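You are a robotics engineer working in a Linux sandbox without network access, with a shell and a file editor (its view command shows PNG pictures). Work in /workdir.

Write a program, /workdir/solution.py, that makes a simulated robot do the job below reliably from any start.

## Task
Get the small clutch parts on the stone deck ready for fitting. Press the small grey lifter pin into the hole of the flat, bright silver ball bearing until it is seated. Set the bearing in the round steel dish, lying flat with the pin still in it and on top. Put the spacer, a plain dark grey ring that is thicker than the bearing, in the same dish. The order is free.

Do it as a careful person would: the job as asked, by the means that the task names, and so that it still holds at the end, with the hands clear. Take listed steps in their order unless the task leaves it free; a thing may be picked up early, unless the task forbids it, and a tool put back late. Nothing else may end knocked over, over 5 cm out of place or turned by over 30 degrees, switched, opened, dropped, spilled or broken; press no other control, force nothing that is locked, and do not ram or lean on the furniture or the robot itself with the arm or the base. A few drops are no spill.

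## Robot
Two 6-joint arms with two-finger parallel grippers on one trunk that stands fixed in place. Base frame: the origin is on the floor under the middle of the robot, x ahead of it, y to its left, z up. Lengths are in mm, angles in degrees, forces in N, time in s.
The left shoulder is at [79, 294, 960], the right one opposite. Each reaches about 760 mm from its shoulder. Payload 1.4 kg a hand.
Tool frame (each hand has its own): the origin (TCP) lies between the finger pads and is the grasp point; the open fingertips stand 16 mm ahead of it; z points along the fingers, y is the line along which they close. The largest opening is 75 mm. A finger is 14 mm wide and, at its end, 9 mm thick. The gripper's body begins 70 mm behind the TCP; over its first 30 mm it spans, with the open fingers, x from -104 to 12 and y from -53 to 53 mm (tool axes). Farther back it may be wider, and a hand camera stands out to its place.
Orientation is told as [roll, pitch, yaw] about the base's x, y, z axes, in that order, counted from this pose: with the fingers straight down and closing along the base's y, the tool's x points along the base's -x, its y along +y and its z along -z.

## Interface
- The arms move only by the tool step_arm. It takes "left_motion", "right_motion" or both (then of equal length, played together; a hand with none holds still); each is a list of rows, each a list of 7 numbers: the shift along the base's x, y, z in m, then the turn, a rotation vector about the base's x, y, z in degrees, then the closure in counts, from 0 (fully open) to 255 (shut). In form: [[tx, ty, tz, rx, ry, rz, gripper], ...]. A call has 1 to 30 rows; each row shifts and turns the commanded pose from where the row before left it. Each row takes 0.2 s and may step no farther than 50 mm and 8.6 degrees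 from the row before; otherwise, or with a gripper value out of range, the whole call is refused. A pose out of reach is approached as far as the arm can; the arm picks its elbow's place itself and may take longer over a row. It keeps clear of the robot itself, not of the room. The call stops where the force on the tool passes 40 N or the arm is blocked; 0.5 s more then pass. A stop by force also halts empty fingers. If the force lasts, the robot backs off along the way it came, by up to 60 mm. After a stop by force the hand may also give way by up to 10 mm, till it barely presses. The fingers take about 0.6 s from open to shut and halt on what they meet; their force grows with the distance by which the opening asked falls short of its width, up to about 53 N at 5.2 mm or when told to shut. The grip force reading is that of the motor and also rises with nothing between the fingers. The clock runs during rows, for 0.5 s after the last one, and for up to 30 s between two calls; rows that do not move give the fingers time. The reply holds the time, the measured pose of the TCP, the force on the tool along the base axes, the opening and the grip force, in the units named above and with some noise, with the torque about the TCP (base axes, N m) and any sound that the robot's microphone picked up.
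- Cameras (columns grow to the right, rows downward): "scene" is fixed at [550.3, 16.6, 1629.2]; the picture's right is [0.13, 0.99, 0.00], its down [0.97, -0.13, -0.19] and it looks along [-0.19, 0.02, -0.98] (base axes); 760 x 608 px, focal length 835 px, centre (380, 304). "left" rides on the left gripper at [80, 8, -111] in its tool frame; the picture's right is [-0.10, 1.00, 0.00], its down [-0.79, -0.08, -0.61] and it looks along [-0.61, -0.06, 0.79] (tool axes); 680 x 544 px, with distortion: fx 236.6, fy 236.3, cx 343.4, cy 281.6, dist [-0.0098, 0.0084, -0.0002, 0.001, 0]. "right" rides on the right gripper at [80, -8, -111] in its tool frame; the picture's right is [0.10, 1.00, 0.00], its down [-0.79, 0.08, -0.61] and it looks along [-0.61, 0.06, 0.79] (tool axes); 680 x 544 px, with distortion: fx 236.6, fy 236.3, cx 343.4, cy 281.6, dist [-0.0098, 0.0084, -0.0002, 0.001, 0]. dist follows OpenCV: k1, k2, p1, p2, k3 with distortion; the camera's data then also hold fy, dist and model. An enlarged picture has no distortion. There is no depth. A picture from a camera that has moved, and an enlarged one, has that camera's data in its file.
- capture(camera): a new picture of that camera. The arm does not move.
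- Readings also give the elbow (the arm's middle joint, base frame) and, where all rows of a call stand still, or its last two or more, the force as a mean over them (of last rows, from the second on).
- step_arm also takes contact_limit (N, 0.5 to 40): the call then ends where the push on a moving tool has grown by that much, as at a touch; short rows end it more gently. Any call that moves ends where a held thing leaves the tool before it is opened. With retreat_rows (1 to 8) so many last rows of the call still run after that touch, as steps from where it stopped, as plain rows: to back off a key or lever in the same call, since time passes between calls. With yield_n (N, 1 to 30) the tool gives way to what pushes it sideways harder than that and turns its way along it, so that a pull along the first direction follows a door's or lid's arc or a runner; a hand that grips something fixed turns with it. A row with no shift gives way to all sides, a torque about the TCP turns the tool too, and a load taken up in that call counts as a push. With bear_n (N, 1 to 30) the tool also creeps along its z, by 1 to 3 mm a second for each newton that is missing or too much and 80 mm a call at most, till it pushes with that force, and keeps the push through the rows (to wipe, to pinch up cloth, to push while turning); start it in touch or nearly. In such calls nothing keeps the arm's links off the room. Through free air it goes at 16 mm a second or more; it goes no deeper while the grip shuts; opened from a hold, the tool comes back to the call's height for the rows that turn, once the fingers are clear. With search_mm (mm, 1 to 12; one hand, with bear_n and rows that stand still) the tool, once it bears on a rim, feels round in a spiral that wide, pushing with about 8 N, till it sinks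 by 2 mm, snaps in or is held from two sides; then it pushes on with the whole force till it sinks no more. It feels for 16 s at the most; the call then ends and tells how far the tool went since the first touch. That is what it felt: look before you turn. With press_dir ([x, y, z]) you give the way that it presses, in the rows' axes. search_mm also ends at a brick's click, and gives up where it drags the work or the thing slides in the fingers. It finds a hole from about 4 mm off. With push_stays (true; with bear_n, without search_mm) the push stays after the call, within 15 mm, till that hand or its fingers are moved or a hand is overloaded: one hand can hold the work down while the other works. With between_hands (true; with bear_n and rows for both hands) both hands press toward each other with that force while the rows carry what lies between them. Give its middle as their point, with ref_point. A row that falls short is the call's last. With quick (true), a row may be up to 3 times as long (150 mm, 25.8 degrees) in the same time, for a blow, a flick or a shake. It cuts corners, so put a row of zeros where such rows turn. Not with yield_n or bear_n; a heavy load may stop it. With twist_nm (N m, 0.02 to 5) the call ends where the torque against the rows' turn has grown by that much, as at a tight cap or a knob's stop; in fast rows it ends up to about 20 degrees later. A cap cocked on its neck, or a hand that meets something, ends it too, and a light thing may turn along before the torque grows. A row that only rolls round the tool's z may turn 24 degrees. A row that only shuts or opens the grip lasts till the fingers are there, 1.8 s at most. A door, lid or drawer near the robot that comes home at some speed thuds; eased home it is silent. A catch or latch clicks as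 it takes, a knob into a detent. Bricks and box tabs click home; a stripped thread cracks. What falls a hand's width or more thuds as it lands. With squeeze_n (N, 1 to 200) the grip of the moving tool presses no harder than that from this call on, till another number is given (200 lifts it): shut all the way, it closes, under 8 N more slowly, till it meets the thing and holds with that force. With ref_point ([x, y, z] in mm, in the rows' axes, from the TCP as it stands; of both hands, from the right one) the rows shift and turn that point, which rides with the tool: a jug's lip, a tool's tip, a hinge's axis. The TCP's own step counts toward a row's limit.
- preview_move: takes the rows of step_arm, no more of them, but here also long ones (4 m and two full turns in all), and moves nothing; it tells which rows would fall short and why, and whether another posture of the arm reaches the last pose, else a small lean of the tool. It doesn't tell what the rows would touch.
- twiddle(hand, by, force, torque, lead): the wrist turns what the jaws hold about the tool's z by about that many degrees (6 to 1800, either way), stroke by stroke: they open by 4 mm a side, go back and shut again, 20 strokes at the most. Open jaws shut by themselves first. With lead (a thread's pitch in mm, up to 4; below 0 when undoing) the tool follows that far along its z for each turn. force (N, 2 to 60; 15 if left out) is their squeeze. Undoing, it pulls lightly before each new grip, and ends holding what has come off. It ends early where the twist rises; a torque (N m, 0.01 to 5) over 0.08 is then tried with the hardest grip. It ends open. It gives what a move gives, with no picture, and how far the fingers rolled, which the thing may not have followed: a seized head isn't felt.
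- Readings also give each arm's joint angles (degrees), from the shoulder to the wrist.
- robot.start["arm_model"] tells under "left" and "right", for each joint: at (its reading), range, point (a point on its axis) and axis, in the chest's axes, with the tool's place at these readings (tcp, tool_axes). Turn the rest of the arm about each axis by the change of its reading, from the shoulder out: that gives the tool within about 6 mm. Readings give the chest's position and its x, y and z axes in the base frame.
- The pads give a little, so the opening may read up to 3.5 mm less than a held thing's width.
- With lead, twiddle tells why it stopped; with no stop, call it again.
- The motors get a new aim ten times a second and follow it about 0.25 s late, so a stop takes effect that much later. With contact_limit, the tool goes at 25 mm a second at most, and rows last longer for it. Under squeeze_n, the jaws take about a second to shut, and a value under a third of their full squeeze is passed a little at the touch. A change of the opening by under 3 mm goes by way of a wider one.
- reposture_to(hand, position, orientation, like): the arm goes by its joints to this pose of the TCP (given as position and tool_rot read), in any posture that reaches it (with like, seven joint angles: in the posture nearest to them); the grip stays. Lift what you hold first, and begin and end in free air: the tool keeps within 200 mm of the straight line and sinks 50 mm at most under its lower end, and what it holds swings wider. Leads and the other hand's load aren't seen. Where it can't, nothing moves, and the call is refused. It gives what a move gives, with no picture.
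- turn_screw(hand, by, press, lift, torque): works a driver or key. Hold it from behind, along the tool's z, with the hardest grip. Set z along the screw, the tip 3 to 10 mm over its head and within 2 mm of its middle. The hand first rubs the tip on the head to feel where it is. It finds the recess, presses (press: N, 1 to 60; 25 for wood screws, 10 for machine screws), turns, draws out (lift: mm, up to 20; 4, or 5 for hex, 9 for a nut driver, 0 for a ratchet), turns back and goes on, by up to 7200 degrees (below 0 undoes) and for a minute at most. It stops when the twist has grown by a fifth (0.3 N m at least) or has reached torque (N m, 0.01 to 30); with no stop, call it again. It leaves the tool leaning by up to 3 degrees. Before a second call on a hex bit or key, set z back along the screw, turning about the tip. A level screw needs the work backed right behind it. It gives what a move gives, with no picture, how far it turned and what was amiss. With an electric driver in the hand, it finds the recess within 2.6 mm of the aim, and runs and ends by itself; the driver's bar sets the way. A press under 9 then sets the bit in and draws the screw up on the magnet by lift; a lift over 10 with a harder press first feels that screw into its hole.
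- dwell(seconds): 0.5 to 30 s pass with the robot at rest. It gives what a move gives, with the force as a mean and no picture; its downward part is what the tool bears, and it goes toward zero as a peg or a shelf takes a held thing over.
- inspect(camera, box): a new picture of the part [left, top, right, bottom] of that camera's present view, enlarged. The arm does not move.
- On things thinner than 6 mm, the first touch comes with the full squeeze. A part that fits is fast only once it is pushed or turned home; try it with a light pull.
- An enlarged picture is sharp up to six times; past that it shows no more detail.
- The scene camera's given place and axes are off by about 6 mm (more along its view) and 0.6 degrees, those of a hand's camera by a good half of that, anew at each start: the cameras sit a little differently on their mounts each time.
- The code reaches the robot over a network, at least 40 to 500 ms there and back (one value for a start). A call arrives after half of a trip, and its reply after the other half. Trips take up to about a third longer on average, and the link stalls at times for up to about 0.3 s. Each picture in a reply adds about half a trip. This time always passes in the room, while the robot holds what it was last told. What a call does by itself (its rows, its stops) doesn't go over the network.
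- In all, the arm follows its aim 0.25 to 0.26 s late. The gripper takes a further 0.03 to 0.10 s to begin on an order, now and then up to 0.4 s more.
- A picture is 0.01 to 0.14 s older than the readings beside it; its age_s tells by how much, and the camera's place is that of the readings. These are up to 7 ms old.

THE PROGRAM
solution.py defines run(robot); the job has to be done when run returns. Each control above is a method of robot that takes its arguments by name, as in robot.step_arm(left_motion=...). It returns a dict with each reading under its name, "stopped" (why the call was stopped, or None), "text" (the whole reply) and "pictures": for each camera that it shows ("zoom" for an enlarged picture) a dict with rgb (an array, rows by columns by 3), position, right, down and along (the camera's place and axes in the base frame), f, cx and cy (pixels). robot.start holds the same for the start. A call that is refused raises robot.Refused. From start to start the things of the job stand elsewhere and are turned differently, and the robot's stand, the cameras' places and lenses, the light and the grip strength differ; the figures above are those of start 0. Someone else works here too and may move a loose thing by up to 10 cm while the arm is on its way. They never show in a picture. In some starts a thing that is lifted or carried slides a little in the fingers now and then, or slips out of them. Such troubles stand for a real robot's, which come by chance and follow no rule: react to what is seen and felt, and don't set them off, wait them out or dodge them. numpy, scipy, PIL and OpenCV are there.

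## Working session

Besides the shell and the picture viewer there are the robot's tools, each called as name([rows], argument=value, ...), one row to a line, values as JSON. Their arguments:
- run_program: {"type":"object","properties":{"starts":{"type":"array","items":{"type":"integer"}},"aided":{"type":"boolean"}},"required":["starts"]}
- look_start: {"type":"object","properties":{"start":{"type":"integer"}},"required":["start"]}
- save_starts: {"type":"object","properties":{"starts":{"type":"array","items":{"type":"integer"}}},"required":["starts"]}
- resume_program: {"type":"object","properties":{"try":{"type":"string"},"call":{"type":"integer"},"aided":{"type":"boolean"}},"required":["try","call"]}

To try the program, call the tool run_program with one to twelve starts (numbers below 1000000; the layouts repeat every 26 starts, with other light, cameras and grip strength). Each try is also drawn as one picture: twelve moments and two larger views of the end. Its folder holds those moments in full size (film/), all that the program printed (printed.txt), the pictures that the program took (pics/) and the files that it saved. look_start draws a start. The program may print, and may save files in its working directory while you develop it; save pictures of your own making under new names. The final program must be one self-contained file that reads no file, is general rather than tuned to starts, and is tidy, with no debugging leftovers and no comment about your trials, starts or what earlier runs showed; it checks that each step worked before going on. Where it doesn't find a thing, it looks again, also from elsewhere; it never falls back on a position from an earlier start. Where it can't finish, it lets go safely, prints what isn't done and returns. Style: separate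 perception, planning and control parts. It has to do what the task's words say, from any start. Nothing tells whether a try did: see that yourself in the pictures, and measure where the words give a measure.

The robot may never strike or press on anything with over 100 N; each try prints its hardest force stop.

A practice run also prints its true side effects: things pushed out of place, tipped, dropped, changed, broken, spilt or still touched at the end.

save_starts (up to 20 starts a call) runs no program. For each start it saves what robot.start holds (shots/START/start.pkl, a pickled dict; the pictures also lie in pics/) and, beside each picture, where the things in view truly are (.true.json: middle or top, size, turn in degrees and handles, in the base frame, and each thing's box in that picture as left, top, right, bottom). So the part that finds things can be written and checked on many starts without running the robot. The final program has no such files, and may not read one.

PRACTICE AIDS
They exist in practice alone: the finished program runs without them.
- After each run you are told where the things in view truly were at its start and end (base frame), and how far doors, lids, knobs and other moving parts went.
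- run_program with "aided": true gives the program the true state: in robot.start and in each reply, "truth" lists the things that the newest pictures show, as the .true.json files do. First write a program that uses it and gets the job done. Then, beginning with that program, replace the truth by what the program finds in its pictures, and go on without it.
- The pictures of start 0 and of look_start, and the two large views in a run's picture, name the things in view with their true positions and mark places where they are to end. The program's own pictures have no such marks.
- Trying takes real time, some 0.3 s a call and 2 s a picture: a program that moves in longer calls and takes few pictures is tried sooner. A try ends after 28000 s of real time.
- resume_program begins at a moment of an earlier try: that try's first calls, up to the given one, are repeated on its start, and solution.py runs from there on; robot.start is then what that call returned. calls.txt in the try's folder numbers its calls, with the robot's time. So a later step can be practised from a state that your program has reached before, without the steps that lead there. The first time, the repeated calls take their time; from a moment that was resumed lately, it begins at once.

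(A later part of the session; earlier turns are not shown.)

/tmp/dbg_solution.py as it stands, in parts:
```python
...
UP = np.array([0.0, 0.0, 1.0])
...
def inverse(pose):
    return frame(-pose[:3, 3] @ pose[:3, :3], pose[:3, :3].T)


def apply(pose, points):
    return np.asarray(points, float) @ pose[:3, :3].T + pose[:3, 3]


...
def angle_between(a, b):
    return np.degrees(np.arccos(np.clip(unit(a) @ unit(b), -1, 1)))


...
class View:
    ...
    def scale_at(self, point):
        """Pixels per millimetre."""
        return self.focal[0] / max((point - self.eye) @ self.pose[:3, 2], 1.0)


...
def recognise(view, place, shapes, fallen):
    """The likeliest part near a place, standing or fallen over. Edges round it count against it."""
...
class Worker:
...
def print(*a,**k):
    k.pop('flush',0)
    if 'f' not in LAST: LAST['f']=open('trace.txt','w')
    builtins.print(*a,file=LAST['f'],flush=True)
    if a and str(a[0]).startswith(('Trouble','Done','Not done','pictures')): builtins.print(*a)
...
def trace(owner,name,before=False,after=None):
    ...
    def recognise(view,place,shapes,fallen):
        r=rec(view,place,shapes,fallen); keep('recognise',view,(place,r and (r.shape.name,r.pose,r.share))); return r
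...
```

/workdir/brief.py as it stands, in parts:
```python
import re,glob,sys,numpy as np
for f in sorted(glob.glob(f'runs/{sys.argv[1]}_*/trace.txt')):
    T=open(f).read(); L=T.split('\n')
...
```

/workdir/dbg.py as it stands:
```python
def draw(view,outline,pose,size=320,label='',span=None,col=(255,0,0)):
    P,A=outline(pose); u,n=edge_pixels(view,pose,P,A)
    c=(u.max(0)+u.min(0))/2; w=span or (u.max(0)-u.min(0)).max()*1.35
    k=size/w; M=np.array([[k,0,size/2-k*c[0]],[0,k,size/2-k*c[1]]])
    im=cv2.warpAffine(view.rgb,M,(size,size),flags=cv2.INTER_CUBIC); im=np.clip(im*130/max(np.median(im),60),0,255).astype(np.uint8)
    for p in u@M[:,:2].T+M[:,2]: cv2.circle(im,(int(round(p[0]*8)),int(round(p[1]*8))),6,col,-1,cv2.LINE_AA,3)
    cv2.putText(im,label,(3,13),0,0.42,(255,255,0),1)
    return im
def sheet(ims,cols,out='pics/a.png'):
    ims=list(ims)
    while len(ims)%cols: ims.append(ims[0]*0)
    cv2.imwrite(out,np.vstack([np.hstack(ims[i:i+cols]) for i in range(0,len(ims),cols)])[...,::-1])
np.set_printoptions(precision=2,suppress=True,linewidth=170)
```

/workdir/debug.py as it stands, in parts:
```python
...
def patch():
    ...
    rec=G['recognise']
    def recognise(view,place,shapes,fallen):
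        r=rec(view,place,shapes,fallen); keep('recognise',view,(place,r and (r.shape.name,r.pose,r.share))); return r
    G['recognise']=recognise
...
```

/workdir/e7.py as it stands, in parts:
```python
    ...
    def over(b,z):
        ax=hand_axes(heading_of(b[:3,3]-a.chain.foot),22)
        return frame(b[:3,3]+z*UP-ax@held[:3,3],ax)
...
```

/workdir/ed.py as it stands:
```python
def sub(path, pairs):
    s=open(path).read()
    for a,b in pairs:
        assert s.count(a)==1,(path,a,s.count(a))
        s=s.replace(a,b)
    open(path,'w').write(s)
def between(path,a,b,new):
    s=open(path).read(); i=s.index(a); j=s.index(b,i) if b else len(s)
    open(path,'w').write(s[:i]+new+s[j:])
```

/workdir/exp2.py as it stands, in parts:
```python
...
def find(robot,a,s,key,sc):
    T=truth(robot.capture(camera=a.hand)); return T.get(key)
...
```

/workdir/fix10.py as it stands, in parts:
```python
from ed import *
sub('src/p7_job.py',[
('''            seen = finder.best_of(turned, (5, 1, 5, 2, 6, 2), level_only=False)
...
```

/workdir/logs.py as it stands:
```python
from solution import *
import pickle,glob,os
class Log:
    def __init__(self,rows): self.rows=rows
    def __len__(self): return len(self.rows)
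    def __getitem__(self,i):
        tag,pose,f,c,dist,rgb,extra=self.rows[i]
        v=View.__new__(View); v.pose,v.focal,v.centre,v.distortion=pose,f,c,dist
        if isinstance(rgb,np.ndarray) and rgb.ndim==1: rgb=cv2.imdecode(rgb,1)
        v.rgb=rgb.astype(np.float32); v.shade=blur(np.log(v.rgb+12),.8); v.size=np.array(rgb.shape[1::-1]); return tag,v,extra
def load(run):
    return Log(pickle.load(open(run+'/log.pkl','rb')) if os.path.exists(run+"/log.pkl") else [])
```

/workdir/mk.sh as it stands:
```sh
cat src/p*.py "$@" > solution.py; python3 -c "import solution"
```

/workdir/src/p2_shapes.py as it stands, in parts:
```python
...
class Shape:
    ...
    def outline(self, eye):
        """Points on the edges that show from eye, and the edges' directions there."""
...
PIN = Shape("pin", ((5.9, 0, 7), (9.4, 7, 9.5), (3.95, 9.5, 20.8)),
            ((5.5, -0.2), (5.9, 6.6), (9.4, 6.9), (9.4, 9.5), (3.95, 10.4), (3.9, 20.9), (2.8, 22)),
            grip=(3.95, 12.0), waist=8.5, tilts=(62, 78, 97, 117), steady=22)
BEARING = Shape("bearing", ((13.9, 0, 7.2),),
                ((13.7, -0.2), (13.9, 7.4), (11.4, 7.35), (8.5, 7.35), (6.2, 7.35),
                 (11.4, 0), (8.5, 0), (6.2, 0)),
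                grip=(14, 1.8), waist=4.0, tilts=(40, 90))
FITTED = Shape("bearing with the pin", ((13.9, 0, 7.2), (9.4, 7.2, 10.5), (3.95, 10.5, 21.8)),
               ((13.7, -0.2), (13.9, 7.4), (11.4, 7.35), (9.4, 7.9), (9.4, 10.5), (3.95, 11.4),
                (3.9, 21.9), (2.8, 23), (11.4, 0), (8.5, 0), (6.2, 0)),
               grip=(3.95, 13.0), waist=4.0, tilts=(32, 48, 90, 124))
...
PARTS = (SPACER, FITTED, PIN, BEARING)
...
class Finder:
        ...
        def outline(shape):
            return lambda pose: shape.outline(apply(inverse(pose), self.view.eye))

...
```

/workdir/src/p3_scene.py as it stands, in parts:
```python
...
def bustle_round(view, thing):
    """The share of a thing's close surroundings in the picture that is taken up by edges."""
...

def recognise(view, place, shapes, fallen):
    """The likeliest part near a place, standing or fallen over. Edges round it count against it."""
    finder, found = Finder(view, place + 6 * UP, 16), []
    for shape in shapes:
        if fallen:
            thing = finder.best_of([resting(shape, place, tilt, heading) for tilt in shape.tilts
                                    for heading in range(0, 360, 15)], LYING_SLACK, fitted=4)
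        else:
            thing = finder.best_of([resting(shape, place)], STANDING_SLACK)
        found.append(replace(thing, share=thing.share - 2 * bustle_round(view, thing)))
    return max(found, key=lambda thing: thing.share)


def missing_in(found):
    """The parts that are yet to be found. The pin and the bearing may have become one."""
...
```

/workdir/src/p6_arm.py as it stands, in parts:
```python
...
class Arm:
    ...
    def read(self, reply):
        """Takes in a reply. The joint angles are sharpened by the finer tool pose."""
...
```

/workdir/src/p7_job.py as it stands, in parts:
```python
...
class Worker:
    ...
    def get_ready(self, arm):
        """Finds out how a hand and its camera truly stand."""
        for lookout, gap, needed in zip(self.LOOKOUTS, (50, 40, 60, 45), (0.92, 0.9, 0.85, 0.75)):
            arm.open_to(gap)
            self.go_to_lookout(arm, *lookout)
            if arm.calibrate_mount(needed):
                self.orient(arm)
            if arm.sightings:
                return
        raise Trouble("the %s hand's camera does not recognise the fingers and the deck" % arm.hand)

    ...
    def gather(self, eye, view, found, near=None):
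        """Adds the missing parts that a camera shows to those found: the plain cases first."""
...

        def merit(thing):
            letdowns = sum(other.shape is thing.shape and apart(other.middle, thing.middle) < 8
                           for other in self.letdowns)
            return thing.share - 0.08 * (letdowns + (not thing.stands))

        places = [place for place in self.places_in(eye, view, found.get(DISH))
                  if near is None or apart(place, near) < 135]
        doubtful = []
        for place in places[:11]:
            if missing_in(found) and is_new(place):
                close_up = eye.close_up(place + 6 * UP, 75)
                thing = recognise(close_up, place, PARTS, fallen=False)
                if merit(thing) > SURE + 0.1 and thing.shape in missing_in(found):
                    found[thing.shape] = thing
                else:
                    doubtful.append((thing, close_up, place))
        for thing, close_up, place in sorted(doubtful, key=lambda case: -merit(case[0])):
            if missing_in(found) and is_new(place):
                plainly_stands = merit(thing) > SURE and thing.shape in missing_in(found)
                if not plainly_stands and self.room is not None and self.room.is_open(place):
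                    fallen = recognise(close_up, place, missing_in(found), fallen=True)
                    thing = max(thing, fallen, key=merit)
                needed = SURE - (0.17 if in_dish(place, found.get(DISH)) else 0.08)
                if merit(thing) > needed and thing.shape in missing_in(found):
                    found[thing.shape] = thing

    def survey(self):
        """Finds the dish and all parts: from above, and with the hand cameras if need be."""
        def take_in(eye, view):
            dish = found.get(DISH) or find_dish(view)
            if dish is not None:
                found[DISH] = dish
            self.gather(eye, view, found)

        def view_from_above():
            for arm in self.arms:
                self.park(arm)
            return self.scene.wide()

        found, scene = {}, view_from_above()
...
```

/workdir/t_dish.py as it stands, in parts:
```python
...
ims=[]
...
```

```bash
cd /workdir && export OMP_NUM_THREADS=1 OPENBLAS_NUM_THREADS=1 && sh mk.sh && cat > t_kind.py <<'E'
from logs import *
exec(open('dbg.py').read())
rows=[]; ims=[]
for d in sorted(glob.glob('runs/029*')+glob.glob('runs/03[026]*')):
    L=load(d)
    if not len(L): continue
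    T=open(d+'/trace.txt').read(); i=T.find('heard: snap'); 
    first=min([int(x) for x in re.findall(r'#(\d+)',T[i:])] or [9999])
    n=0
    for k,r in enumerate(L.rows):
        if r[0]=='recognise' and r[6][1][0].startswith('bearing') and r[6][1][2]>.5 and r[1][2,3]>1300 and n<8:
            n+=1; _,v,e=L[k]; a,b=(recognise(v,e[0],[s],False) for s in(BEARING,FITTED))
            rows.append((k>=first,a.share,b.share,d[5:],k,angle_between(v.eye-e[0],UP)))
            if k>=first and b.share-a.share<.06 and len(ims)<10 and not any(x[3]==d[5:] and x[0] for x in rows[:-1]):
                for t in(a,b): ims.append(draw(v,lambda p:t.shape.outline(apply(inverse(p),v.eye)),t.pose,300,d[5:]+' %.2f'%t.share,span=45*v.scale_at(t.foot)))
for j in(False,True):
    R=[r for r in rows if r[0]==j]; m=np.array([(r[2]-r[1])*(1 if j else -1) for r in R]); own=np.array([r[2 if j else 1] for r in R])
    print('joined',j,len(R),'margin',np.percentile(m,[0,5,25,50,100]),'own',np.percentile(own,[0,5,50]))
    for i in np.argsort(m)[:6]: print('   ',R[i][3:5],'%.2f %.2f view %.0f'%(R[i][1],R[i][2],R[i][5]))
sheet(ims,4)
E
python3 t_kind.py
```

```text
joined False 95 margin [0.15 0.17 0.22 0.24 0.38] own [0.67 0.77 0.9 ]
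    ('036_start135', 18) 0.67 0.52 view 10
    ('030_start119', 9) 0.87 0.70 view 24
    ('036_start135', 36) 0.68 0.52 view 10
    ('030_start119', 0) 0.87 0.71 view 24
    ('029_start101', 0) 0.79 0.63 view 16
    ('029_start106', 0) 0.93 0.76 view 22
joined True 89 margin [-0.03 -0.01  0.08  0.14  0.39] own [0.53 0.57 0.74]
    ('036_start140', 31) 0.62 0.60 view 19
    ('036_start133', 493) 0.71 0.69 view 14
    ('036_start133', 383) 0.72 0.71 view 14
    ('036_start133', 35) 0.71 0.70 view 14
    ('036_start132', 24) 0.71 0.70 view 12
    ('036_start133', 150) 0.71 0.71 view 14
```

View /workdir/pics/a.png

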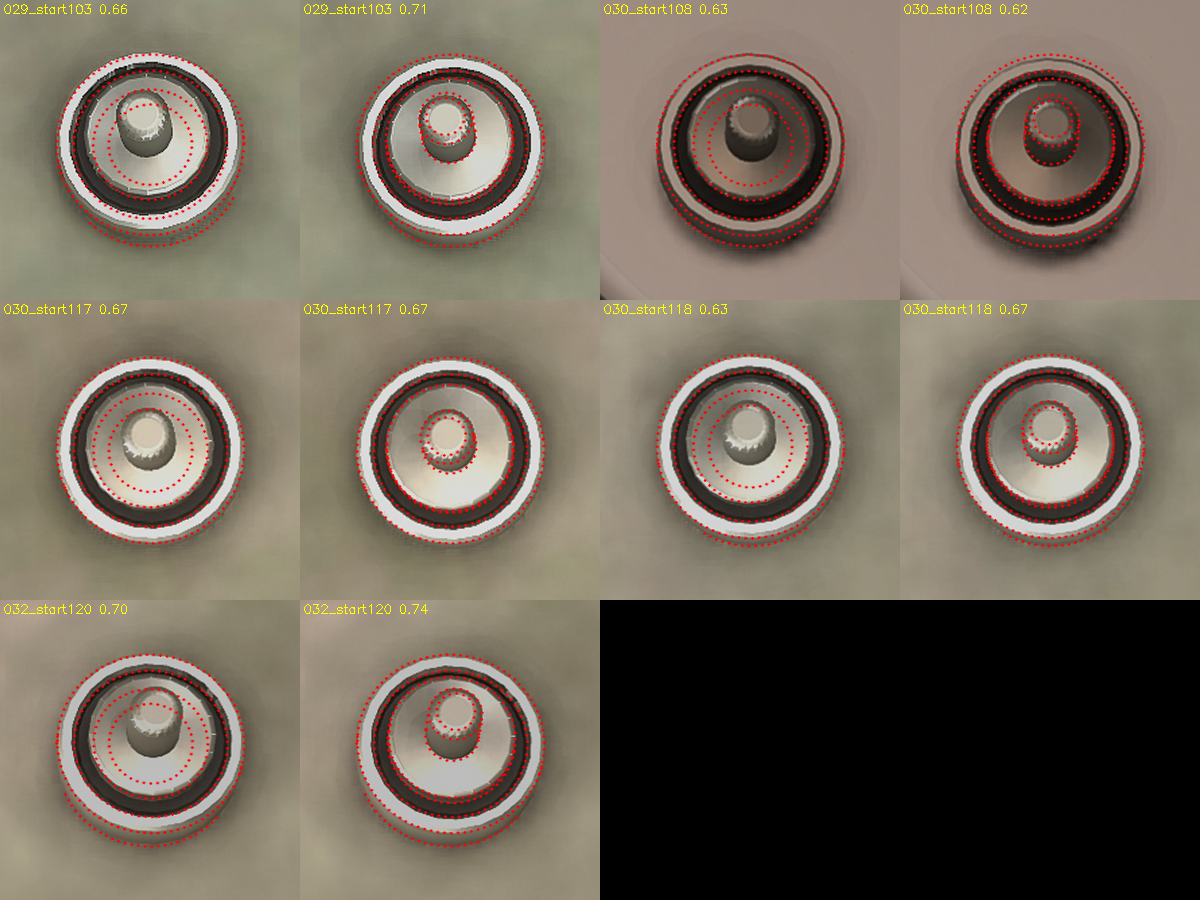

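```bash
cd /workdir && export OMP_NUM_THREADS=1 OPENBLAS_NUM_THREADS=1 && python3 - <<'E'
from ed import sub
sub('src/p3_scene.py',[
('''def recognise(view, place, shapes, fallen):
    """The likeliest part near a place, standing or fallen over. Edges round it count against it."""
''','''def recognise(view, place, shapes, fallen, unlikely=()):
    """The likeliest part near a place, standing or fallen over. Edges round it count against it."""
'''),
('''        found.append(replace(thing, share=thing.share - 2 * bustle_round(view, thing)))
''','''        doubt = 2 * bustle_round(view, thing) + 0.15 * (shape in unlikely)
        found.append(replace(thing, share=thing.share - doubt))
''')])
sub('src/p7_job.py',[
('''        doubtful = []
''','''        unlikely = (PIN, BEARING) if self.link.heard_snap else ()
        doubtful = []
'''),
('recognise(close_up, place, PARTS, fallen=False)','recognise(close_up, place, PARTS, False, unlikely)'),
('recognise(close_up, place, missing_in(found), fallen=True)','recognise(close_up, place, missing_in(found), True, unlikely)'),
('''        """Finds the dish and all parts: from above, and with the hand cameras if need be."""
''','''        """Finds the dish and all parts: from above, and with the hand cameras if need be.

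        While the pin is missing, each camera looks at the bearing anew: the pin may be in it.
        """
'''),
('''            self.gather(eye, view, found)

''','''            bearing = None if PIN in found else found.pop(BEARING, None)
            self.gather(eye, view, found)
            if bearing is not None and FITTED not in found:
                found.setdefault(BEARING, bearing)

''')])
sub('debug.py',[('def recognise(view,place,shapes,fallen):\n        r=rec(view,place,shapes,fallen);','def recognise(view,place,shapes,fallen,unlikely=()):\n        r=rec(view,place,shapes,fallen,unlikely);')])
E
sh mk.sh
for f in $(grep -l "left the tool" runs/0[23]*/trace.txt); do echo $f; grep -B5 -A3 -m1 "!! .*left the tool" $f | cut -c1-150; grep -A14 -m1 "^Trouble.*left the tool" $f | grep "take R" | cut -c1-120; done 2>&1 | tail -75
```

```text
  83.1       open_to right 16 gap 16.3 at [ 643.5 -112.9  790.8] corner z 54.4
  83.1 survey 
runs/021_start61/trace.txt
  73.0    see right <spacer [ 637.5 -122.1  721. ] t0 s0.97> 5 -> <spacer [ 637.6 -122.5  720.5] t0 s0.98> #6
  75.3       open_to right 0 gap 27.1 at [ 633.1 -123.9  741.4] corner z 4.8
  76.8       open_to right 0 gap 27.1 at [ 633.1 -123.9  741.4] corner z 4.8
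  76.8       held spacer d [-0.7 -0.1 -0.4 -0.  -0.1  0. ] lean 34.0 s0.94
  76.8 deliver right
  81.5     !! right stopped in row 2 (right hand): the held thing left the tool; the commanded pose is now the measured one
Trouble: the right arm was stopped: stopped in row 2 (right hand): the held thing left the tool; the commanded pose is now the measured one.
  83.3       open_to right 16 gap 15.9 at [ 629.5 -124.8  787.3] corner z 50.6
  83.3 survey 
runs/021_start62/trace.txt
  69.5    see left <spacer [537.2 -73.8 720.8] t0 s0.97> 5 -> <spacer [537.1 -74.4 720.7] t0 s0.91> #5
  71.4       open_to left 0 gap 25.1 at [533.7 -71.5 742. ] corner z 5.3
  72.8       open_to left 0 gap 25.1 at [533.7 -71.5 742. ] corner z 5.3
  72.8       held spacer d [-0.1  0.1  0.3 -0.4 -0.1  0.3] lean 34.0 s0.83
  72.8 deliver left
  76.2     !! left stopped in row 10 (left hand): the held thing left the tool; the commanded pose is now the measured one
Trouble: the left arm was stopped: stopped in row 10 (left hand): the held thing left the tool; the commanded pose is now the measured one.
  77.8       open_to left 16 gap 16.0 at [533.4 -71.4 793.3] corner z 56.7
  77.8 survey 
runs/025_start21/trace.txt
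 128.4          miss [-0.4  0.3 -0.7] sag [ 1  1  2  0 -2  1] elbow 92 F [0.9, 0.0, 1.6]
 128.4    see right <spacer [536.3 -61.3 719.6] t0 s0.98> 5 -> <spacer [536.2 -61.  719.4] t0 s0.96> #11
 131.9       shut right gap 27.9 moved [-1.1 -1.  -0.7] corner z 2.1
 131.9       held spacer d [-2.4 -0.2  0.4  0.1 -0.5 -0. ] lean 33.3 s0.93
 131.9 deliver right
 139.9     !! right stopped in row 15 (right hand): the held thing left the tool; the commanded pose is now the measured one
Trouble: the right arm was stopped: stopped in row 15 (right hand): the held thing left the tool; the commanded pose is now the measured one.
 141.8       open_to right 16 gap 15.9 at [468.7 108.9 792.8] corner z 56.1
 141.8 survey 
 151.8 take R(c51 right <spacer [498.7  95.1 720. ] t0 s0.63> [c23 [498.7  95.1 720. ] h92 l38] [c0 [446.2 181.  734. ] 
runs/026_start25/trace.txt
  71.5          miss [-0.4  0.7  0.9] sag [-1  2 -1  1 -1 -1] elbow 57 F [-1.8, 0.5, 1.7]
  71.5    see left <spacer [521.9 -83.6 719.8] t0 s0.98> 5 -> <spacer [521.9 -83.5 719.1] t0 s0.94> #7
  74.4       shut left gap 28.5 moved [-0. -0. -2.] corner z 2.7
  74.4       held spacer d [-1.7  0.1 -1.5  0.1 -0.4 -0. ] lean 29.5 s0.90
  74.4 deliver left
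  80.9     !! left stopped in row 12 (left hand): the held thing left the tool; the commanded pose is now the measured one
Trouble: the left arm was stopped: stopped in row 12 (left hand): the held thing left the tool; the commanded pose is now the measured one.
  82.6       open_to left 16 gap 15.8 at [547.8  44.3 793.5] corner z 56.7
  82.6 survey 
runs/027_start25/trace.txt
 344.5          miss [-0.6 -0.1 -0.8] sag [ 0  0  0 -4 -2 -2] elbow 121 F [1.7, -0.5, -1.2]
 344.5    see left <spacer [450.9 220.  719.8] t0 s0.72> 5 -> <spacer [451.1 219.7 720.5] t0 s0.72> #118
 347.4       shut left gap 28.7 moved [ 0.8 -0.4  0.2] corner z 3.3
 347.4       held spacer d [ 0.2  0.   0.2  0.  -0.1 -0. ] lean 21.7 s0.73
 347.4 deliver left
 350.8     !! left stopped in row 11 (left hand): the held thing left the tool; the commanded pose is now the measured one
Trouble the left arm was stopped: stopped in row 11 (left hand): the held thing left the tool; the commanded pose is now the measured one
 352.5       open_to left 16 gap 16.1 at [449.2 219.4 794.1] corner z 57.1
truth [(' bearing', [449.0, -13.0, 724.0]), ('rts dish', [544.0, 155.0, 741.0]), ('cer ring', [426.0, 171.0, 727.0]), ('fter pin', [490.0, -180.0, 731
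 359.0 take R(c0 left <spacer [436.7 171.2 720. ] t0 s0.67> [c0 [436.7 171.2 720. ] h-19 l22] [c0 [578. 154. 734.] h-16 
runs/032_start122/trace.txt
  97.1          miss [-0.2 -0.3 -0.7] sag [-1  0  1  1  0 -1] elbow 51 F [-4.7, 3.3, 1.6]
  97.1    see left <spacer [587.7 -61.8 719.6] t0 s0.92> 5 -> <spacer [587.7 -61.2 719.3] t0 s0.87> #10
  99.7       shut left gap 28.8 moved [ 0.3 -0.2  0.1] corner z 3.0
  99.7       held spacer d [ 0.3  0.1 -0.1 -0.1 -0.2  0.1] lean 41.6 s0.86
  99.7 deliver left
 103.0     !! left stopped in row 11 (left hand): the held thing left the tool; the commanded pose is now the measured one
Trouble: the left arm was stopped: stopped in row 11 (left hand): the held thing left the tool; the commanded pose is now the measured one.
 104.6       open_to left 16 gap 16.0 at [582.8 -58.7 790.2] corner z 54.1
 104.6 survey 
runs/036_start120/trace.txt
  69.5          miss [-0.8 -0.1  0.2] sag [-1 -2  5 -3 -1 -1] elbow 57 F [-1.7, 1.0, 2.1]
  69.5    see left <spacer [500.9 -98.8 719.8] t0 s0.94> 5 -> <spacer [500.4 -99.1 719.8] t0 s0.88> #8
  72.3       shut left gap 24.9 moved [ 0.1 -0.  -1.4] corner z 2.5
  72.3       held spacer d [-1.5  0.2 -0.6 -0.1 -0.3  0.1] lean 33.9 s0.79
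  72.3 deliver left
  75.4     !! left stopped in row 11 (left hand): the held thing left the tool; the commanded pose is now the measured one
Trouble: the left arm was stopped: stopped in row 11 (left hand): the held thing left the tool; the commanded pose is now the measured one.
  77.1       open_to left 16 gap 15.9 at [495.6 -94.3 795.2] corner z 58.5
  77.1 survey 
  84.5 take R(c11 left <spacer [492.8 -91.6 719.9] t0 s0.89> [c3 [492.8 -91.6 719.9] h-42 l30] [c0 [498. 144. 734.] h-20
```

```bash
cd /workdir; ls; cat mk.sh; wc -l src/*.py solution.py; ls runs | tail -30
```

```text
b.txt
brief.py
cal.pkl
dbg.py
debug.py
e2.py
e3.py
e4.py
e5.py
e6.py
e7.py
e8.py
e9.py
ed.py
exp10.py
exp2.py
exp3.py
exp4.py
exp5.py
exp6.py
exp7.py
exp8.py
exp9.py
exp_head.py
fix10.py
fix5.py
fix6.py
fix7.py
fix8.py
fix9.py
kin.py
logs.py
mk.sh
mont.py
old
pics
plot.py
reg.py
rows.pkl
rows3.pkl
runs
shots
solution.py
src
start0
t_b.py
t_cal.py
t_cal2.py
t_cal3.py
t_cand.py
t_d2.py
t_dish.py
t_fg.py
t_fing.py
t_fing2.py
t_fit.py
t_fix.py
t_fix2.py
t_fix3.py
t_hand.py
t_held.py
t_k.py
t_kind.py
t_lab.py
t_lab2.py
t_lab3.py
t_lab4.py
t_lean.py
t_log.py
t_plan.py
t_post.py
t_rec.py
t_reg.py
t_see.py
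t_shape.py
t_st.py
t_v.py
t_x.py
tab.py
cat src/p*.py "$@" > solution.py; python3 -c "import solution"
   121 src/p0_geom.py
   171 src/p1_view.py
   285 src/p2_shapes.py
   126 src/p3_scene.py
    72 src/p4_kin.py
   356 src/p5_plan.py
   150 src/p6_arm.py
   491 src/p7_job.py
  1772 solution.py
  3544 total
031_start120
031_start121
031_start122
031_start123
031_start124
031_start125
031_start126
031_start127
031_start128
031_start129
031_start130
031_start131
032_start120
032_start121
032_start122
032_start131
034_start120
035_start120
036_start120
036_start121
036_start132
036_start133
036_start134
036_start135
036_start136
036_start137
036_start138
036_start139
036_start140
036_start141
```

```bash
cd /workdir; cat src/p7_job.py
```

```text
# ======================================================================================
# Control: looking, taking, pressing and putting down
# ======================================================================================

class Worker:
    """Both arms and the cameras, with what has been seen on the deck."""

    LOOKOUTS = ((520, 90, 22), (480, 200, 8), (520, 290, 22), (500, 120, 12))    # x, aside, lean

    def __init__(self, robot):
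        self.link = Link(robot)
        self.arms = [Arm(self.link, "left"), Arm(self.link, "right")]
        self.scene = Eye(self.link, "scene")
        self.map = None
        self.room = None
        self.things = {}
        self.letdowns = []    # sightings that a closer look did not bear out

    # ---- getting about

    @staticmethod
    def drawn_in(arm, heading):
        """A pose near the shoulder, high over everything on the deck."""
        return frame(on_deck(arm.chain.foot + 280 * level(heading), 230), hand_axes(heading, 18))

    def parked(self, arm):
        return self.drawn_in(arm, 10 * np.sign(arm.chain.foot[1]))

    def park(self, arm):
        """Takes the hand up and aside, out of the scene camera's way."""
        parked = self.parked(arm)
        if arm.miss(parked) < 40:
            return
        height = arm.pose[2, 3] - DECK
        if height < 75:
            arm.move(raised(arm.pose, 90 - height), 70)
        if height < 190:
            arm.move(self.drawn_in(arm, arm.heading_to(arm.pose[:3, 3])), 170)
        arm.move(parked, 190)

    def reach_out(self, arm, goal):
        """Brings an empty hand to a pose over the deck, straight out from the shoulder."""
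        for other in self.arms:
            if other is not arm:
                self.park(other)
        if arm.pose[2, 3] < DECK + 190:
            self.park(arm)
        arm.move(self.drawn_in(arm, arm.heading_to(goal[:3, 3])), 190)
        arm.move(raised(goal, 30), 150)
        arm.move(goal, 50)

    # ---- looking

    def orient(self, arm):
        """Corrects the arm's pose by the deck's grain. Returns the picture, at that pose."""
        view = arm.eye.wide()
        camera = self.map.camera_pose(view, rough=not arm.sightings)
        if camera is not None:
            arm.calibrate(camera)
        return view.seen_from(arm.pose @ arm.mount)

    def go_to_lookout(self, arm, x, aside, lean):
        point = on_deck((x, aside * np.sign(arm.chain.foot[1])), 120)
        self.reach_out(arm, tips_at(point, arm.heading_to(point), lean))

    def get_ready(self, arm):
        """Finds out how a hand and its camera truly stand."""
        for lookout, gap, needed in zip(self.LOOKOUTS, (50, 40, 60, 45), (0.92, 0.9, 0.85, 0.75)):
            arm.open_to(gap)
            self.go_to_lookout(arm, *lookout)
            if arm.calibrate_mount(needed):
                self.orient(arm)
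            if arm.sightings:
                return
        raise Trouble("the %s hand's camera does not recognise the fingers and the deck" % arm.hand)

    def places_in(self, eye, view, dish):
        """Where parts may be. The dish's floor glares, so it gets a picture of its own."""
        places = []
        if dish is not None and view.shows(view.pixels(dish.foot), 10):
            close_up = eye.close_up(dish.foot + DISH_FLOOR * UP, 190)
            places = [place for place in blobs_in(close_up, dish, 4) if in_dish(place, dish)]
        return places + [place for place in blobs_in(view, dish, 20)
                         if place[0] > self.map.front - 45
                         and min(apart(place, arm.chain.foot) for arm in self.arms) < 780]

    def gather(self, eye, view, found, near=None):
        """Adds the missing parts that a camera shows to those found: the plain cases first."""
        def is_new(place):
            return all(apart(place, found[shape].middle) > 13 for shape in PARTS if shape in found)

        def merit(thing):
            letdowns = sum(other.shape is thing.shape and apart(other.middle, thing.middle) < 8
                           for other in self.letdowns)
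            return thing.share - 0.08 * (letdowns + (not thing.stands))

        places = [place for place in self.places_in(eye, view, found.get(DISH))
                  if near is None or apart(place, near) < 135]
        unlikely = (PIN, BEARING) if self.link.heard_snap else ()
        doubtful = []
        for place in places[:11]:
            if missing_in(found) and is_new(place):
                close_up = eye.close_up(place + 6 * UP, 75)
                thing = recognise(close_up, place, PARTS, False, unlikely)
                if merit(thing) > SURE + 0.1 and thing.shape in missing_in(found):
                    found[thing.shape] = thing
                else:
                    doubtful.append((thing, close_up, place))
        for thing, close_up, place in sorted(doubtful, key=lambda case: -merit(case[0])):
            if missing_in(found) and is_new(place):
                plainly_stands = merit(thing) > SURE and thing.shape in missing_in(found)
                if not plainly_stands and self.room is not None and self.room.is_open(place):
                    fallen = recognise(close_up, place, missing_in(found), True, unlikely)
                    thing = max(thing, fallen, key=merit)
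                needed = SURE - (0.17 if in_dish(place, found.get(DISH)) else 0.08)
                if merit(thing) > needed and thing.shape in missing_in(found):
                    found[thing.shape] = thing

    def survey(self):
        """Finds the dish and all parts: from above, and with the hand cameras if need be.

        While the pin is missing, each camera looks at the bearing anew: the pin may be in it.
        """
        def take_in(eye, view):
            dish = found.get(DISH) or find_dish(view)
            if dish is not None:
                found[DISH] = dish
            bearing = None if PIN in found else found.pop(BEARING, None)
            self.gather(eye, view, found)
            if bearing is not None and FITTED not in found:
                found.setdefault(BEARING, bearing)

        def view_from_above():
            for arm in self.arms:
                self.park(arm)
            return self.scene.wide()

        found, scene = {}, view_from_above()
        self.map = DeckMap(scene, np.inf if self.map is None else self.map.front)
        for arm in self.arms:
            if not arm.sightings:
                self.get_ready(arm)
        if any(arm.miss(self.parked(arm)) > 40 for arm in self.arms):
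            scene = view_from_above()
        take_in(self.scene, scene)
        for lookout in self.LOOKOUTS[:3]:
            for arm in reversed(self.arms):
                if DISH not in found or missing_in(found):
                    arm.open_to(arm.FULL_GAP)
                    self.go_to_lookout(arm, *lookout)
                    view = self.orient(arm)
                    take_in(arm.eye, view)
        self.things = found
        if DISH not in found or missing_in(found):
            raise Trouble("the %s is not to be found" % (missing_in(found) or [DISH])[0].name)
        self.room = Room(scene, found, self.map.front)

    def see(self, arm, thing, within):
        """The thing as the hand's camera shows it near its last place, or None."""
        finder = Finder(arm.eye.close_up(thing.middle, 50 + 2 * within), thing.middle, within)
        if finder.view.eye[2] < thing.bottom + 45:
            seen = finder.best_of([thing], GRAZING_SLACK, level_only=False)
        elif thing.stands:
            seen = finder.best_of([thing], STANDING_SLACK)
        else:
            place = surface_at(thing.middle, self.things[DISH])
            guesses = [resting(thing.shape, place, tilt, heading_of(thing.axis) + turned)
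                       for tilt in thing.shape.tilts for turned in (-12, 0, 12)]
            seen = finder.best_of([thing, resting(thing.shape, place)] + guesses, LYING_SLACK)
        return seen if seen.share > SURE - (0.07 if thing.stands else 0.17) else None

    def check_grip(self, arm):
        """Looks at what the hand holds, which may have slid or turned in the fingers."""
        held = arm.held
        if arm.gap < 3:
            raise Trouble("the %s has slipped out of the fingers" % held.shape.name)
        view = arm.eye.close_up(apply(arm.pose, held.middle), 65).seen_from(arm.mount)
        finder = Finder(view, held.middle, 10)
        seen = finder.best_of([held], HELD_SLACK, level_only=False)
        if seen.share < SURE + 0.1:
            turned = [held.moved_by(frame([0, 0, 10], turn([0, angle, 0])) @ frame([0, 0, -10]))
                      for angle in range(-40, 41, 8)]
            other = finder.best_of(turned, (5, 1, 5, 2, 6, 2), level_only=False)
            if other.share > max(seen.share + 0.05, SURE):
                seen = other
        if seen.share > SURE - 0.1:
            arm.held = seen

    # ---- handling

    def take(self, route):
        """Grips a thing, correcting the hand by sight on the way down where the view is free."""
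        def look(thing, within):
            seen = self.see(arm, thing, within)
            if seen is None and self.room.sight_gap(arm.pose, thing.middle, [thing.shape]) > 5:
                self.letdowns.append(thing)
                raise Trouble("the %s is not where it was" % thing.shape.name)
            return seen or thing

        def grip(thing):
            return grip_pose(thing, route.pick.heading, route.pick.lean)

        arm, thing = route.arm, route.thing
        width = width_of(thing)
        arm.open_to(width + 17)
        self.reach_out(arm, raised(grip(thing), 55))
        self.orient(arm)
        thing = look(thing, 10)
        arm.settle(raised(grip(thing), 18), 2.0)
        self.orient(arm)
        thing = look(thing, 5)
        for _ in range(4):
            arm.settle(grip(thing), 1.3)
            thing = look(thing, 5)
            if arm.miss(grip(thing)) < 1.8:
                break
        held = thing.moved_by(inverse(arm.pose))
        arm.shut()
        if not (0.7 * width - 2 < arm.gap < width + 2 if thing.stands else arm.gap > 4):
            raise Trouble("the fingers did not close on the %s as they should" % thing.shape.name)
        arm.held = held.moved_by(frame([0, -held.middle[1], 0]))
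        del self.things[thing.shape]
        self.check_grip(arm)

    def carry(self, arm, goal):
        """Lifts the held thing clear of all that is in the way and takes it over a pose."""
        start = raised(arm.pose, goal[2, 3] - arm.pose[2, 3])
        lift = self.room.lift_for(start, goal, hand_points(arm.gap), arm.held)
        for _ in range(3):
            if arm.pose[2, 3] < start[2, 3] + lift - 5:
                arm.move(raised(start, lift), 45)
        arm.move(raised(goal, lift), 75)

    def lower(self, arm, put):
        """Sets the held thing down on the spot under it, lets go and lifts the hand."""
        lean = lean_for(arm.held) if put.lean is None else put.lean
        self.check_grip(arm)
        goal = put_pose(arm.held, put.spot, put.heading, lean)
        if put.lean is None and not arm.held.moved_by(goal).stands:
            raise Trouble("the %s has turned in the fingers" % arm.held.shape.name)
        arm.settle(raised(goal, 10), 2.5)
        self.orient(arm)
        for depth in (1.0, 2.5, 4.0):
            arm.follow([(raised(goal, -depth), 0)], 12)
            if arm.pose[2, 3] < goal[2, 3] + 1.0:
                break
        if arm.pose[2, 3] > goal[2, 3] + 6:
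            raise Trouble("the %s does not come down on its place" % arm.held.shape.name)
        arm.held = None
        arm.open_to(arm.gap + 16)
        arm.move(raised(arm.pose, 60), 45)

    def put_down(self, arm, put):
        self.carry(arm, put_pose(arm.held, put.spot, put.heading, put.lean))
        self.orient(arm)
        self.lower(arm, put)

    def deliver(self, arm):
        """Puts the held thing in the dish, or on the deck for another grip to take it there."""
        for _ in range(3):
            put = best_put(self.room, arm, arm.held, self.room.dish_spots(arm.held.shape))
            if put is None or put.cost > RELAY_COST:
                relays = relays_to_dish(self.room, self.arms, arm.held.moved_by(arm.pose))
                relay = best_put(self.room, arm, arm.held, relays)
                if relay is not None and (put is None or relay.cost < put.cost):
                    return self.put_down(arm, relay)
            if put is None:
                raise Trouble("there is no place in reach for the %s" % arm.held.shape.name)
            self.carry(arm, put_pose(arm.held, put.spot, put.heading))
            dish = find_dish(self.orient(arm)) or find_dish(self.scene.wide())
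            if dish is None:
                raise Trouble("the dish is not where it was")
            if apart(dish.foot, self.things[DISH].foot) < 6:
                return self.lower(arm, put)
            shift = frame(dish.foot - self.things[DISH].foot)
            self.things.update({shape: thing.moved_by(shift) for shape, thing in self.things.items()
                                if in_dish(thing.middle, self.things[DISH])})
        raise Trouble("the dish does not stay in its place")

    def bring_pin_over_bearing(self, arm):
        """Carries the pin over the bearing, also if that has been moved. Returns the heading."""
        for _ in range(5):
            bearing, lean = self.things[BEARING], lean_for(arm.held)
            put = best_put(self.room, arm, arm.held, seat_in(bearing), onto=BEARING)
            if put is None or not bearing.stands or not 0 < lean < JOINING_LEAN + 5:
                raise Trouble("the pin cannot be brought over the bearing in this grip")
            self.carry(arm, put_pose(arm.held, put.spot, put.heading))
            view = self.orient(arm)
            self.check_grip(arm)
            seen = self.see(arm, bearing, 8)
            if seen is None:
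                self.find_again(arm, view, BEARING)
                continue
            self.things[BEARING] = seen
            if abs(lean_for(arm.held) - lean) < 4:
                return put.heading
        raise Trouble("the bearing and the pin do not stay in their places")

    def find_again(self, arm, view, shape):
        """Looks round for a part that has gone from its place, without moving the arm."""
        found = {other: thing for other, thing in self.things.items() if other is not shape}
        found[arm.held.shape] = arm.held.moved_by(arm.pose)
        near = self.things[shape].foot
        self.gather(self.scene, self.scene.wide(), found, near)
        self.gather(arm.eye, view, found, near)
        if shape not in found:
            raise Trouble("the %s is not where it was" % shape.name)
        self.things[shape] = found[shape]

    def work_in(self, arm, heading):
        """Slides the tipped pin over the hole until its low edge catches, and rights it.

        Tells whether the pin then stands in the mouth of the hole.
        """
        def pose(ahead, height, tip):
            return tipped_pose(arm.held, self.things[BEARING], heading, ahead, height, tip)

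        for _ in range(3):
            arm.settle(pose(-4, 6, 9), 1.5, 3)
            bearing = self.see(arm, self.things[BEARING], 6)
            if bearing is None:
                return False
            self.things[BEARING] = bearing
            if apart(pose(-4, 6, 9)[:3, 3], arm.pose[:3, 3]) < 1.8:
                break
        arm.follow([(pose(-4, -1, 9), 0), (pose(-4, -1, 9), 3), (pose(4, -2, 9), 3),
                    (pose(3, -2, 3), 3.5), (pose(1, -2, 0), 4)], 10)
        return apply(arm.pose, arm.held.foot)[2] < bearing.foot[2] + BEARING_TOP - 1

    def press_home(self, arm):
        """Presses the held pin down, harder each time, until it snaps into its seat."""
        for force in (8, 12, 17, 24):
            if not self.link.heard_snap:
                arm.follow([(raised(arm.pose, -2), force), (raised(arm.pose, -3), force)], 10)

    def lifts_bearing(self, arm):
        """Lifts the pin, and tells whether the bearing comes along."""
        arm.follow([(arm.pose, 0), (raised(arm.pose, 20), 0)], 25)
        view = arm.eye.close_up(apply(arm.pose, arm.held.foot), 75)
        left, fitted = self.things[BEARING], Thing(FITTED, arm.held.pose @ frame(-UP))
        left = Finder(view, left.middle, 10).best_of([left], STANDING_SLACK)
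        finder = Finder(view.seen_from(arm.mount), fitted.middle, 8)
        fitted = finder.best_of([fitted], HELD_SLACK, level_only=False)
        if fitted.share < left.share or fitted.share < SURE and not self.link.heard_snap:
            return False
        arm.held = fitted
        del self.things[BEARING]
        return True

    def fit_pin(self, arm):
        """Presses the held pin into the bearing, which then hangs on it."""
        for _ in range(8):
            heading = self.bring_pin_over_bearing(arm)
            self.link.heard_snap = False
            if self.work_in(arm, heading):
                self.press_home(arm)
            if self.lifts_bearing(arm):
                if not self.link.heard_snap:
                    under = surface_at(apply(arm.pose, arm.held.foot), self.things[DISH])
                    arm.move(raised(put_pose(arm.held, under, heading), 3), 15)
                    self.press_home(arm)
                return
        raise Trouble("the pin does not go into the bearing")

    def set_aside(self, arm):
        """Puts the held thing on the deck close by, upright if the hand can."""
        held = arm.held.moved_by(arm.pose)
        put = None
        if held.stands:
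            spots = self.room.deck_spots(held.shape, lambda spots: (
                np.linalg.norm(spots - on_deck(held.middle), axis=1)
                + np.maximum(np.linalg.norm(spots - on_deck(arm.chain.foot), axis=1) - 530, 0)), 8)
            put = best_put(self.room, arm, arm.held, list(enumerate(spots)))
        put = put or best_release(arm, arm.held, releases_near(self.room, arm, held))
        if put is None:
            raise Trouble("there is no place in reach for the %s" % held.shape.name)
        self.put_down(arm, put)

    def let_go(self):
        """Sets down whatever is still held, and opens the hands."""
        for arm in self.arms:
            try:
                if arm.held is not None and arm.gap > 3:
                    self.set_aside(arm)
            finally:
                arm.held = None
                if arm.closure == 255:
                    arm.open_to(arm.gap + 16)

    def withdraw(self):
        """Ends with empty hands, clear of everything."""
        for step in [self.let_go] + [partial(self.park, arm) for arm in self.arms]:
            try:
                step()
            except Trouble as trouble:
                print("Trouble: %s." % trouble)


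# ======================================================================================
# The job
# ======================================================================================

ROUNDS = 20
TROUBLES_IN_A_ROW = 5


def is_placed(thing, dish):
    """Whether a part is in the dish; the bearing also has to lie flat with its pin on top."""
    return (thing is not None and in_dish(thing.middle, dish)
            and (thing.shape is SPACER or thing.shape is FITTED and thing.stands))


def still_to_do(worker):
    """What the last survey showed to be undone."""
    things, undone = worker.things, []
    if not is_placed(things.get(SPACER), things.get(DISH)):
        undone.append("the spacer is not seen in the dish")
    if not worker.link.heard_snap:
        undone.append("the pin has not snapped into the bearing")
    if not is_placed(things.get(FITTED), things.get(DISH)):
        undone.append("the bearing is not seen lying flat in the dish with the pin on top")
    return undone


def take_by(worker, route, thing):
    if route is None:
        worker.letdowns.append(thing)
        raise Trouble("the %s is out of reach" % thing.shape.name)
    worker.take(route)


def stand_up(worker, thing):
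    route = route_to_right(worker.room, worker.arms, thing)
    take_by(worker, route, thing)
    worker.set_aside(route.arm)


def move_to_dish(worker, thing):
    route = route_to_dish(worker.room, worker.arms, thing)
    take_by(worker, route, thing)
    if thing.shape is FITTED:
        worker.press_home(route.arm)
    worker.deliver(route.arm)


def join_pin_and_bearing(worker, setbacks):
    route, direct = route_to_join(worker.room, worker.arms, setbacks)
    take_by(worker, route, worker.things[PIN])
    if direct:
        worker.fit_pin(route.arm)
        worker.deliver(route.arm)
    else:
        worker.put_down(route.arm, route.put)


def next_step(worker, setbacks):
    """Does the next thing that the last survey calls for. Tells whether there was one."""
    things = worker.things
    left = [things[shape] for shape in PARTS
            if shape in things and not is_placed(things[shape], things[DISH])]
    fallen = [thing for thing in left if not thing.stands]
    if fallen:
        stand_up(worker, fallen[0])
    elif left and left[0].shape in (SPACER, FITTED):
        move_to_dish(worker, left[0])
    elif left:
        join_pin_and_bearing(worker, setbacks)
    return bool(left)


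def run(robot):
    worker = Worker(robot)
    troubles = []
    for rounds_left in range(ROUNDS, -1, -1):
        try:
            worker.let_go()
            worker.survey()
            if rounds_left == 0 or not next_step(worker, len(troubles)):
                break
            troubles.clear()
        except Trouble as trouble:
            print("Trouble: %s." % trouble)
            troubles.append(trouble)
            if len(troubles) == TROUBLES_IN_A_ROW:
                break
    worker.withdraw()
    undone = still_to_do(worker)
    print("Not done: %s." % "; ".join(undone) if undone
          else "Done: the bearing with its pin, and the spacer, are in the dish.")
```

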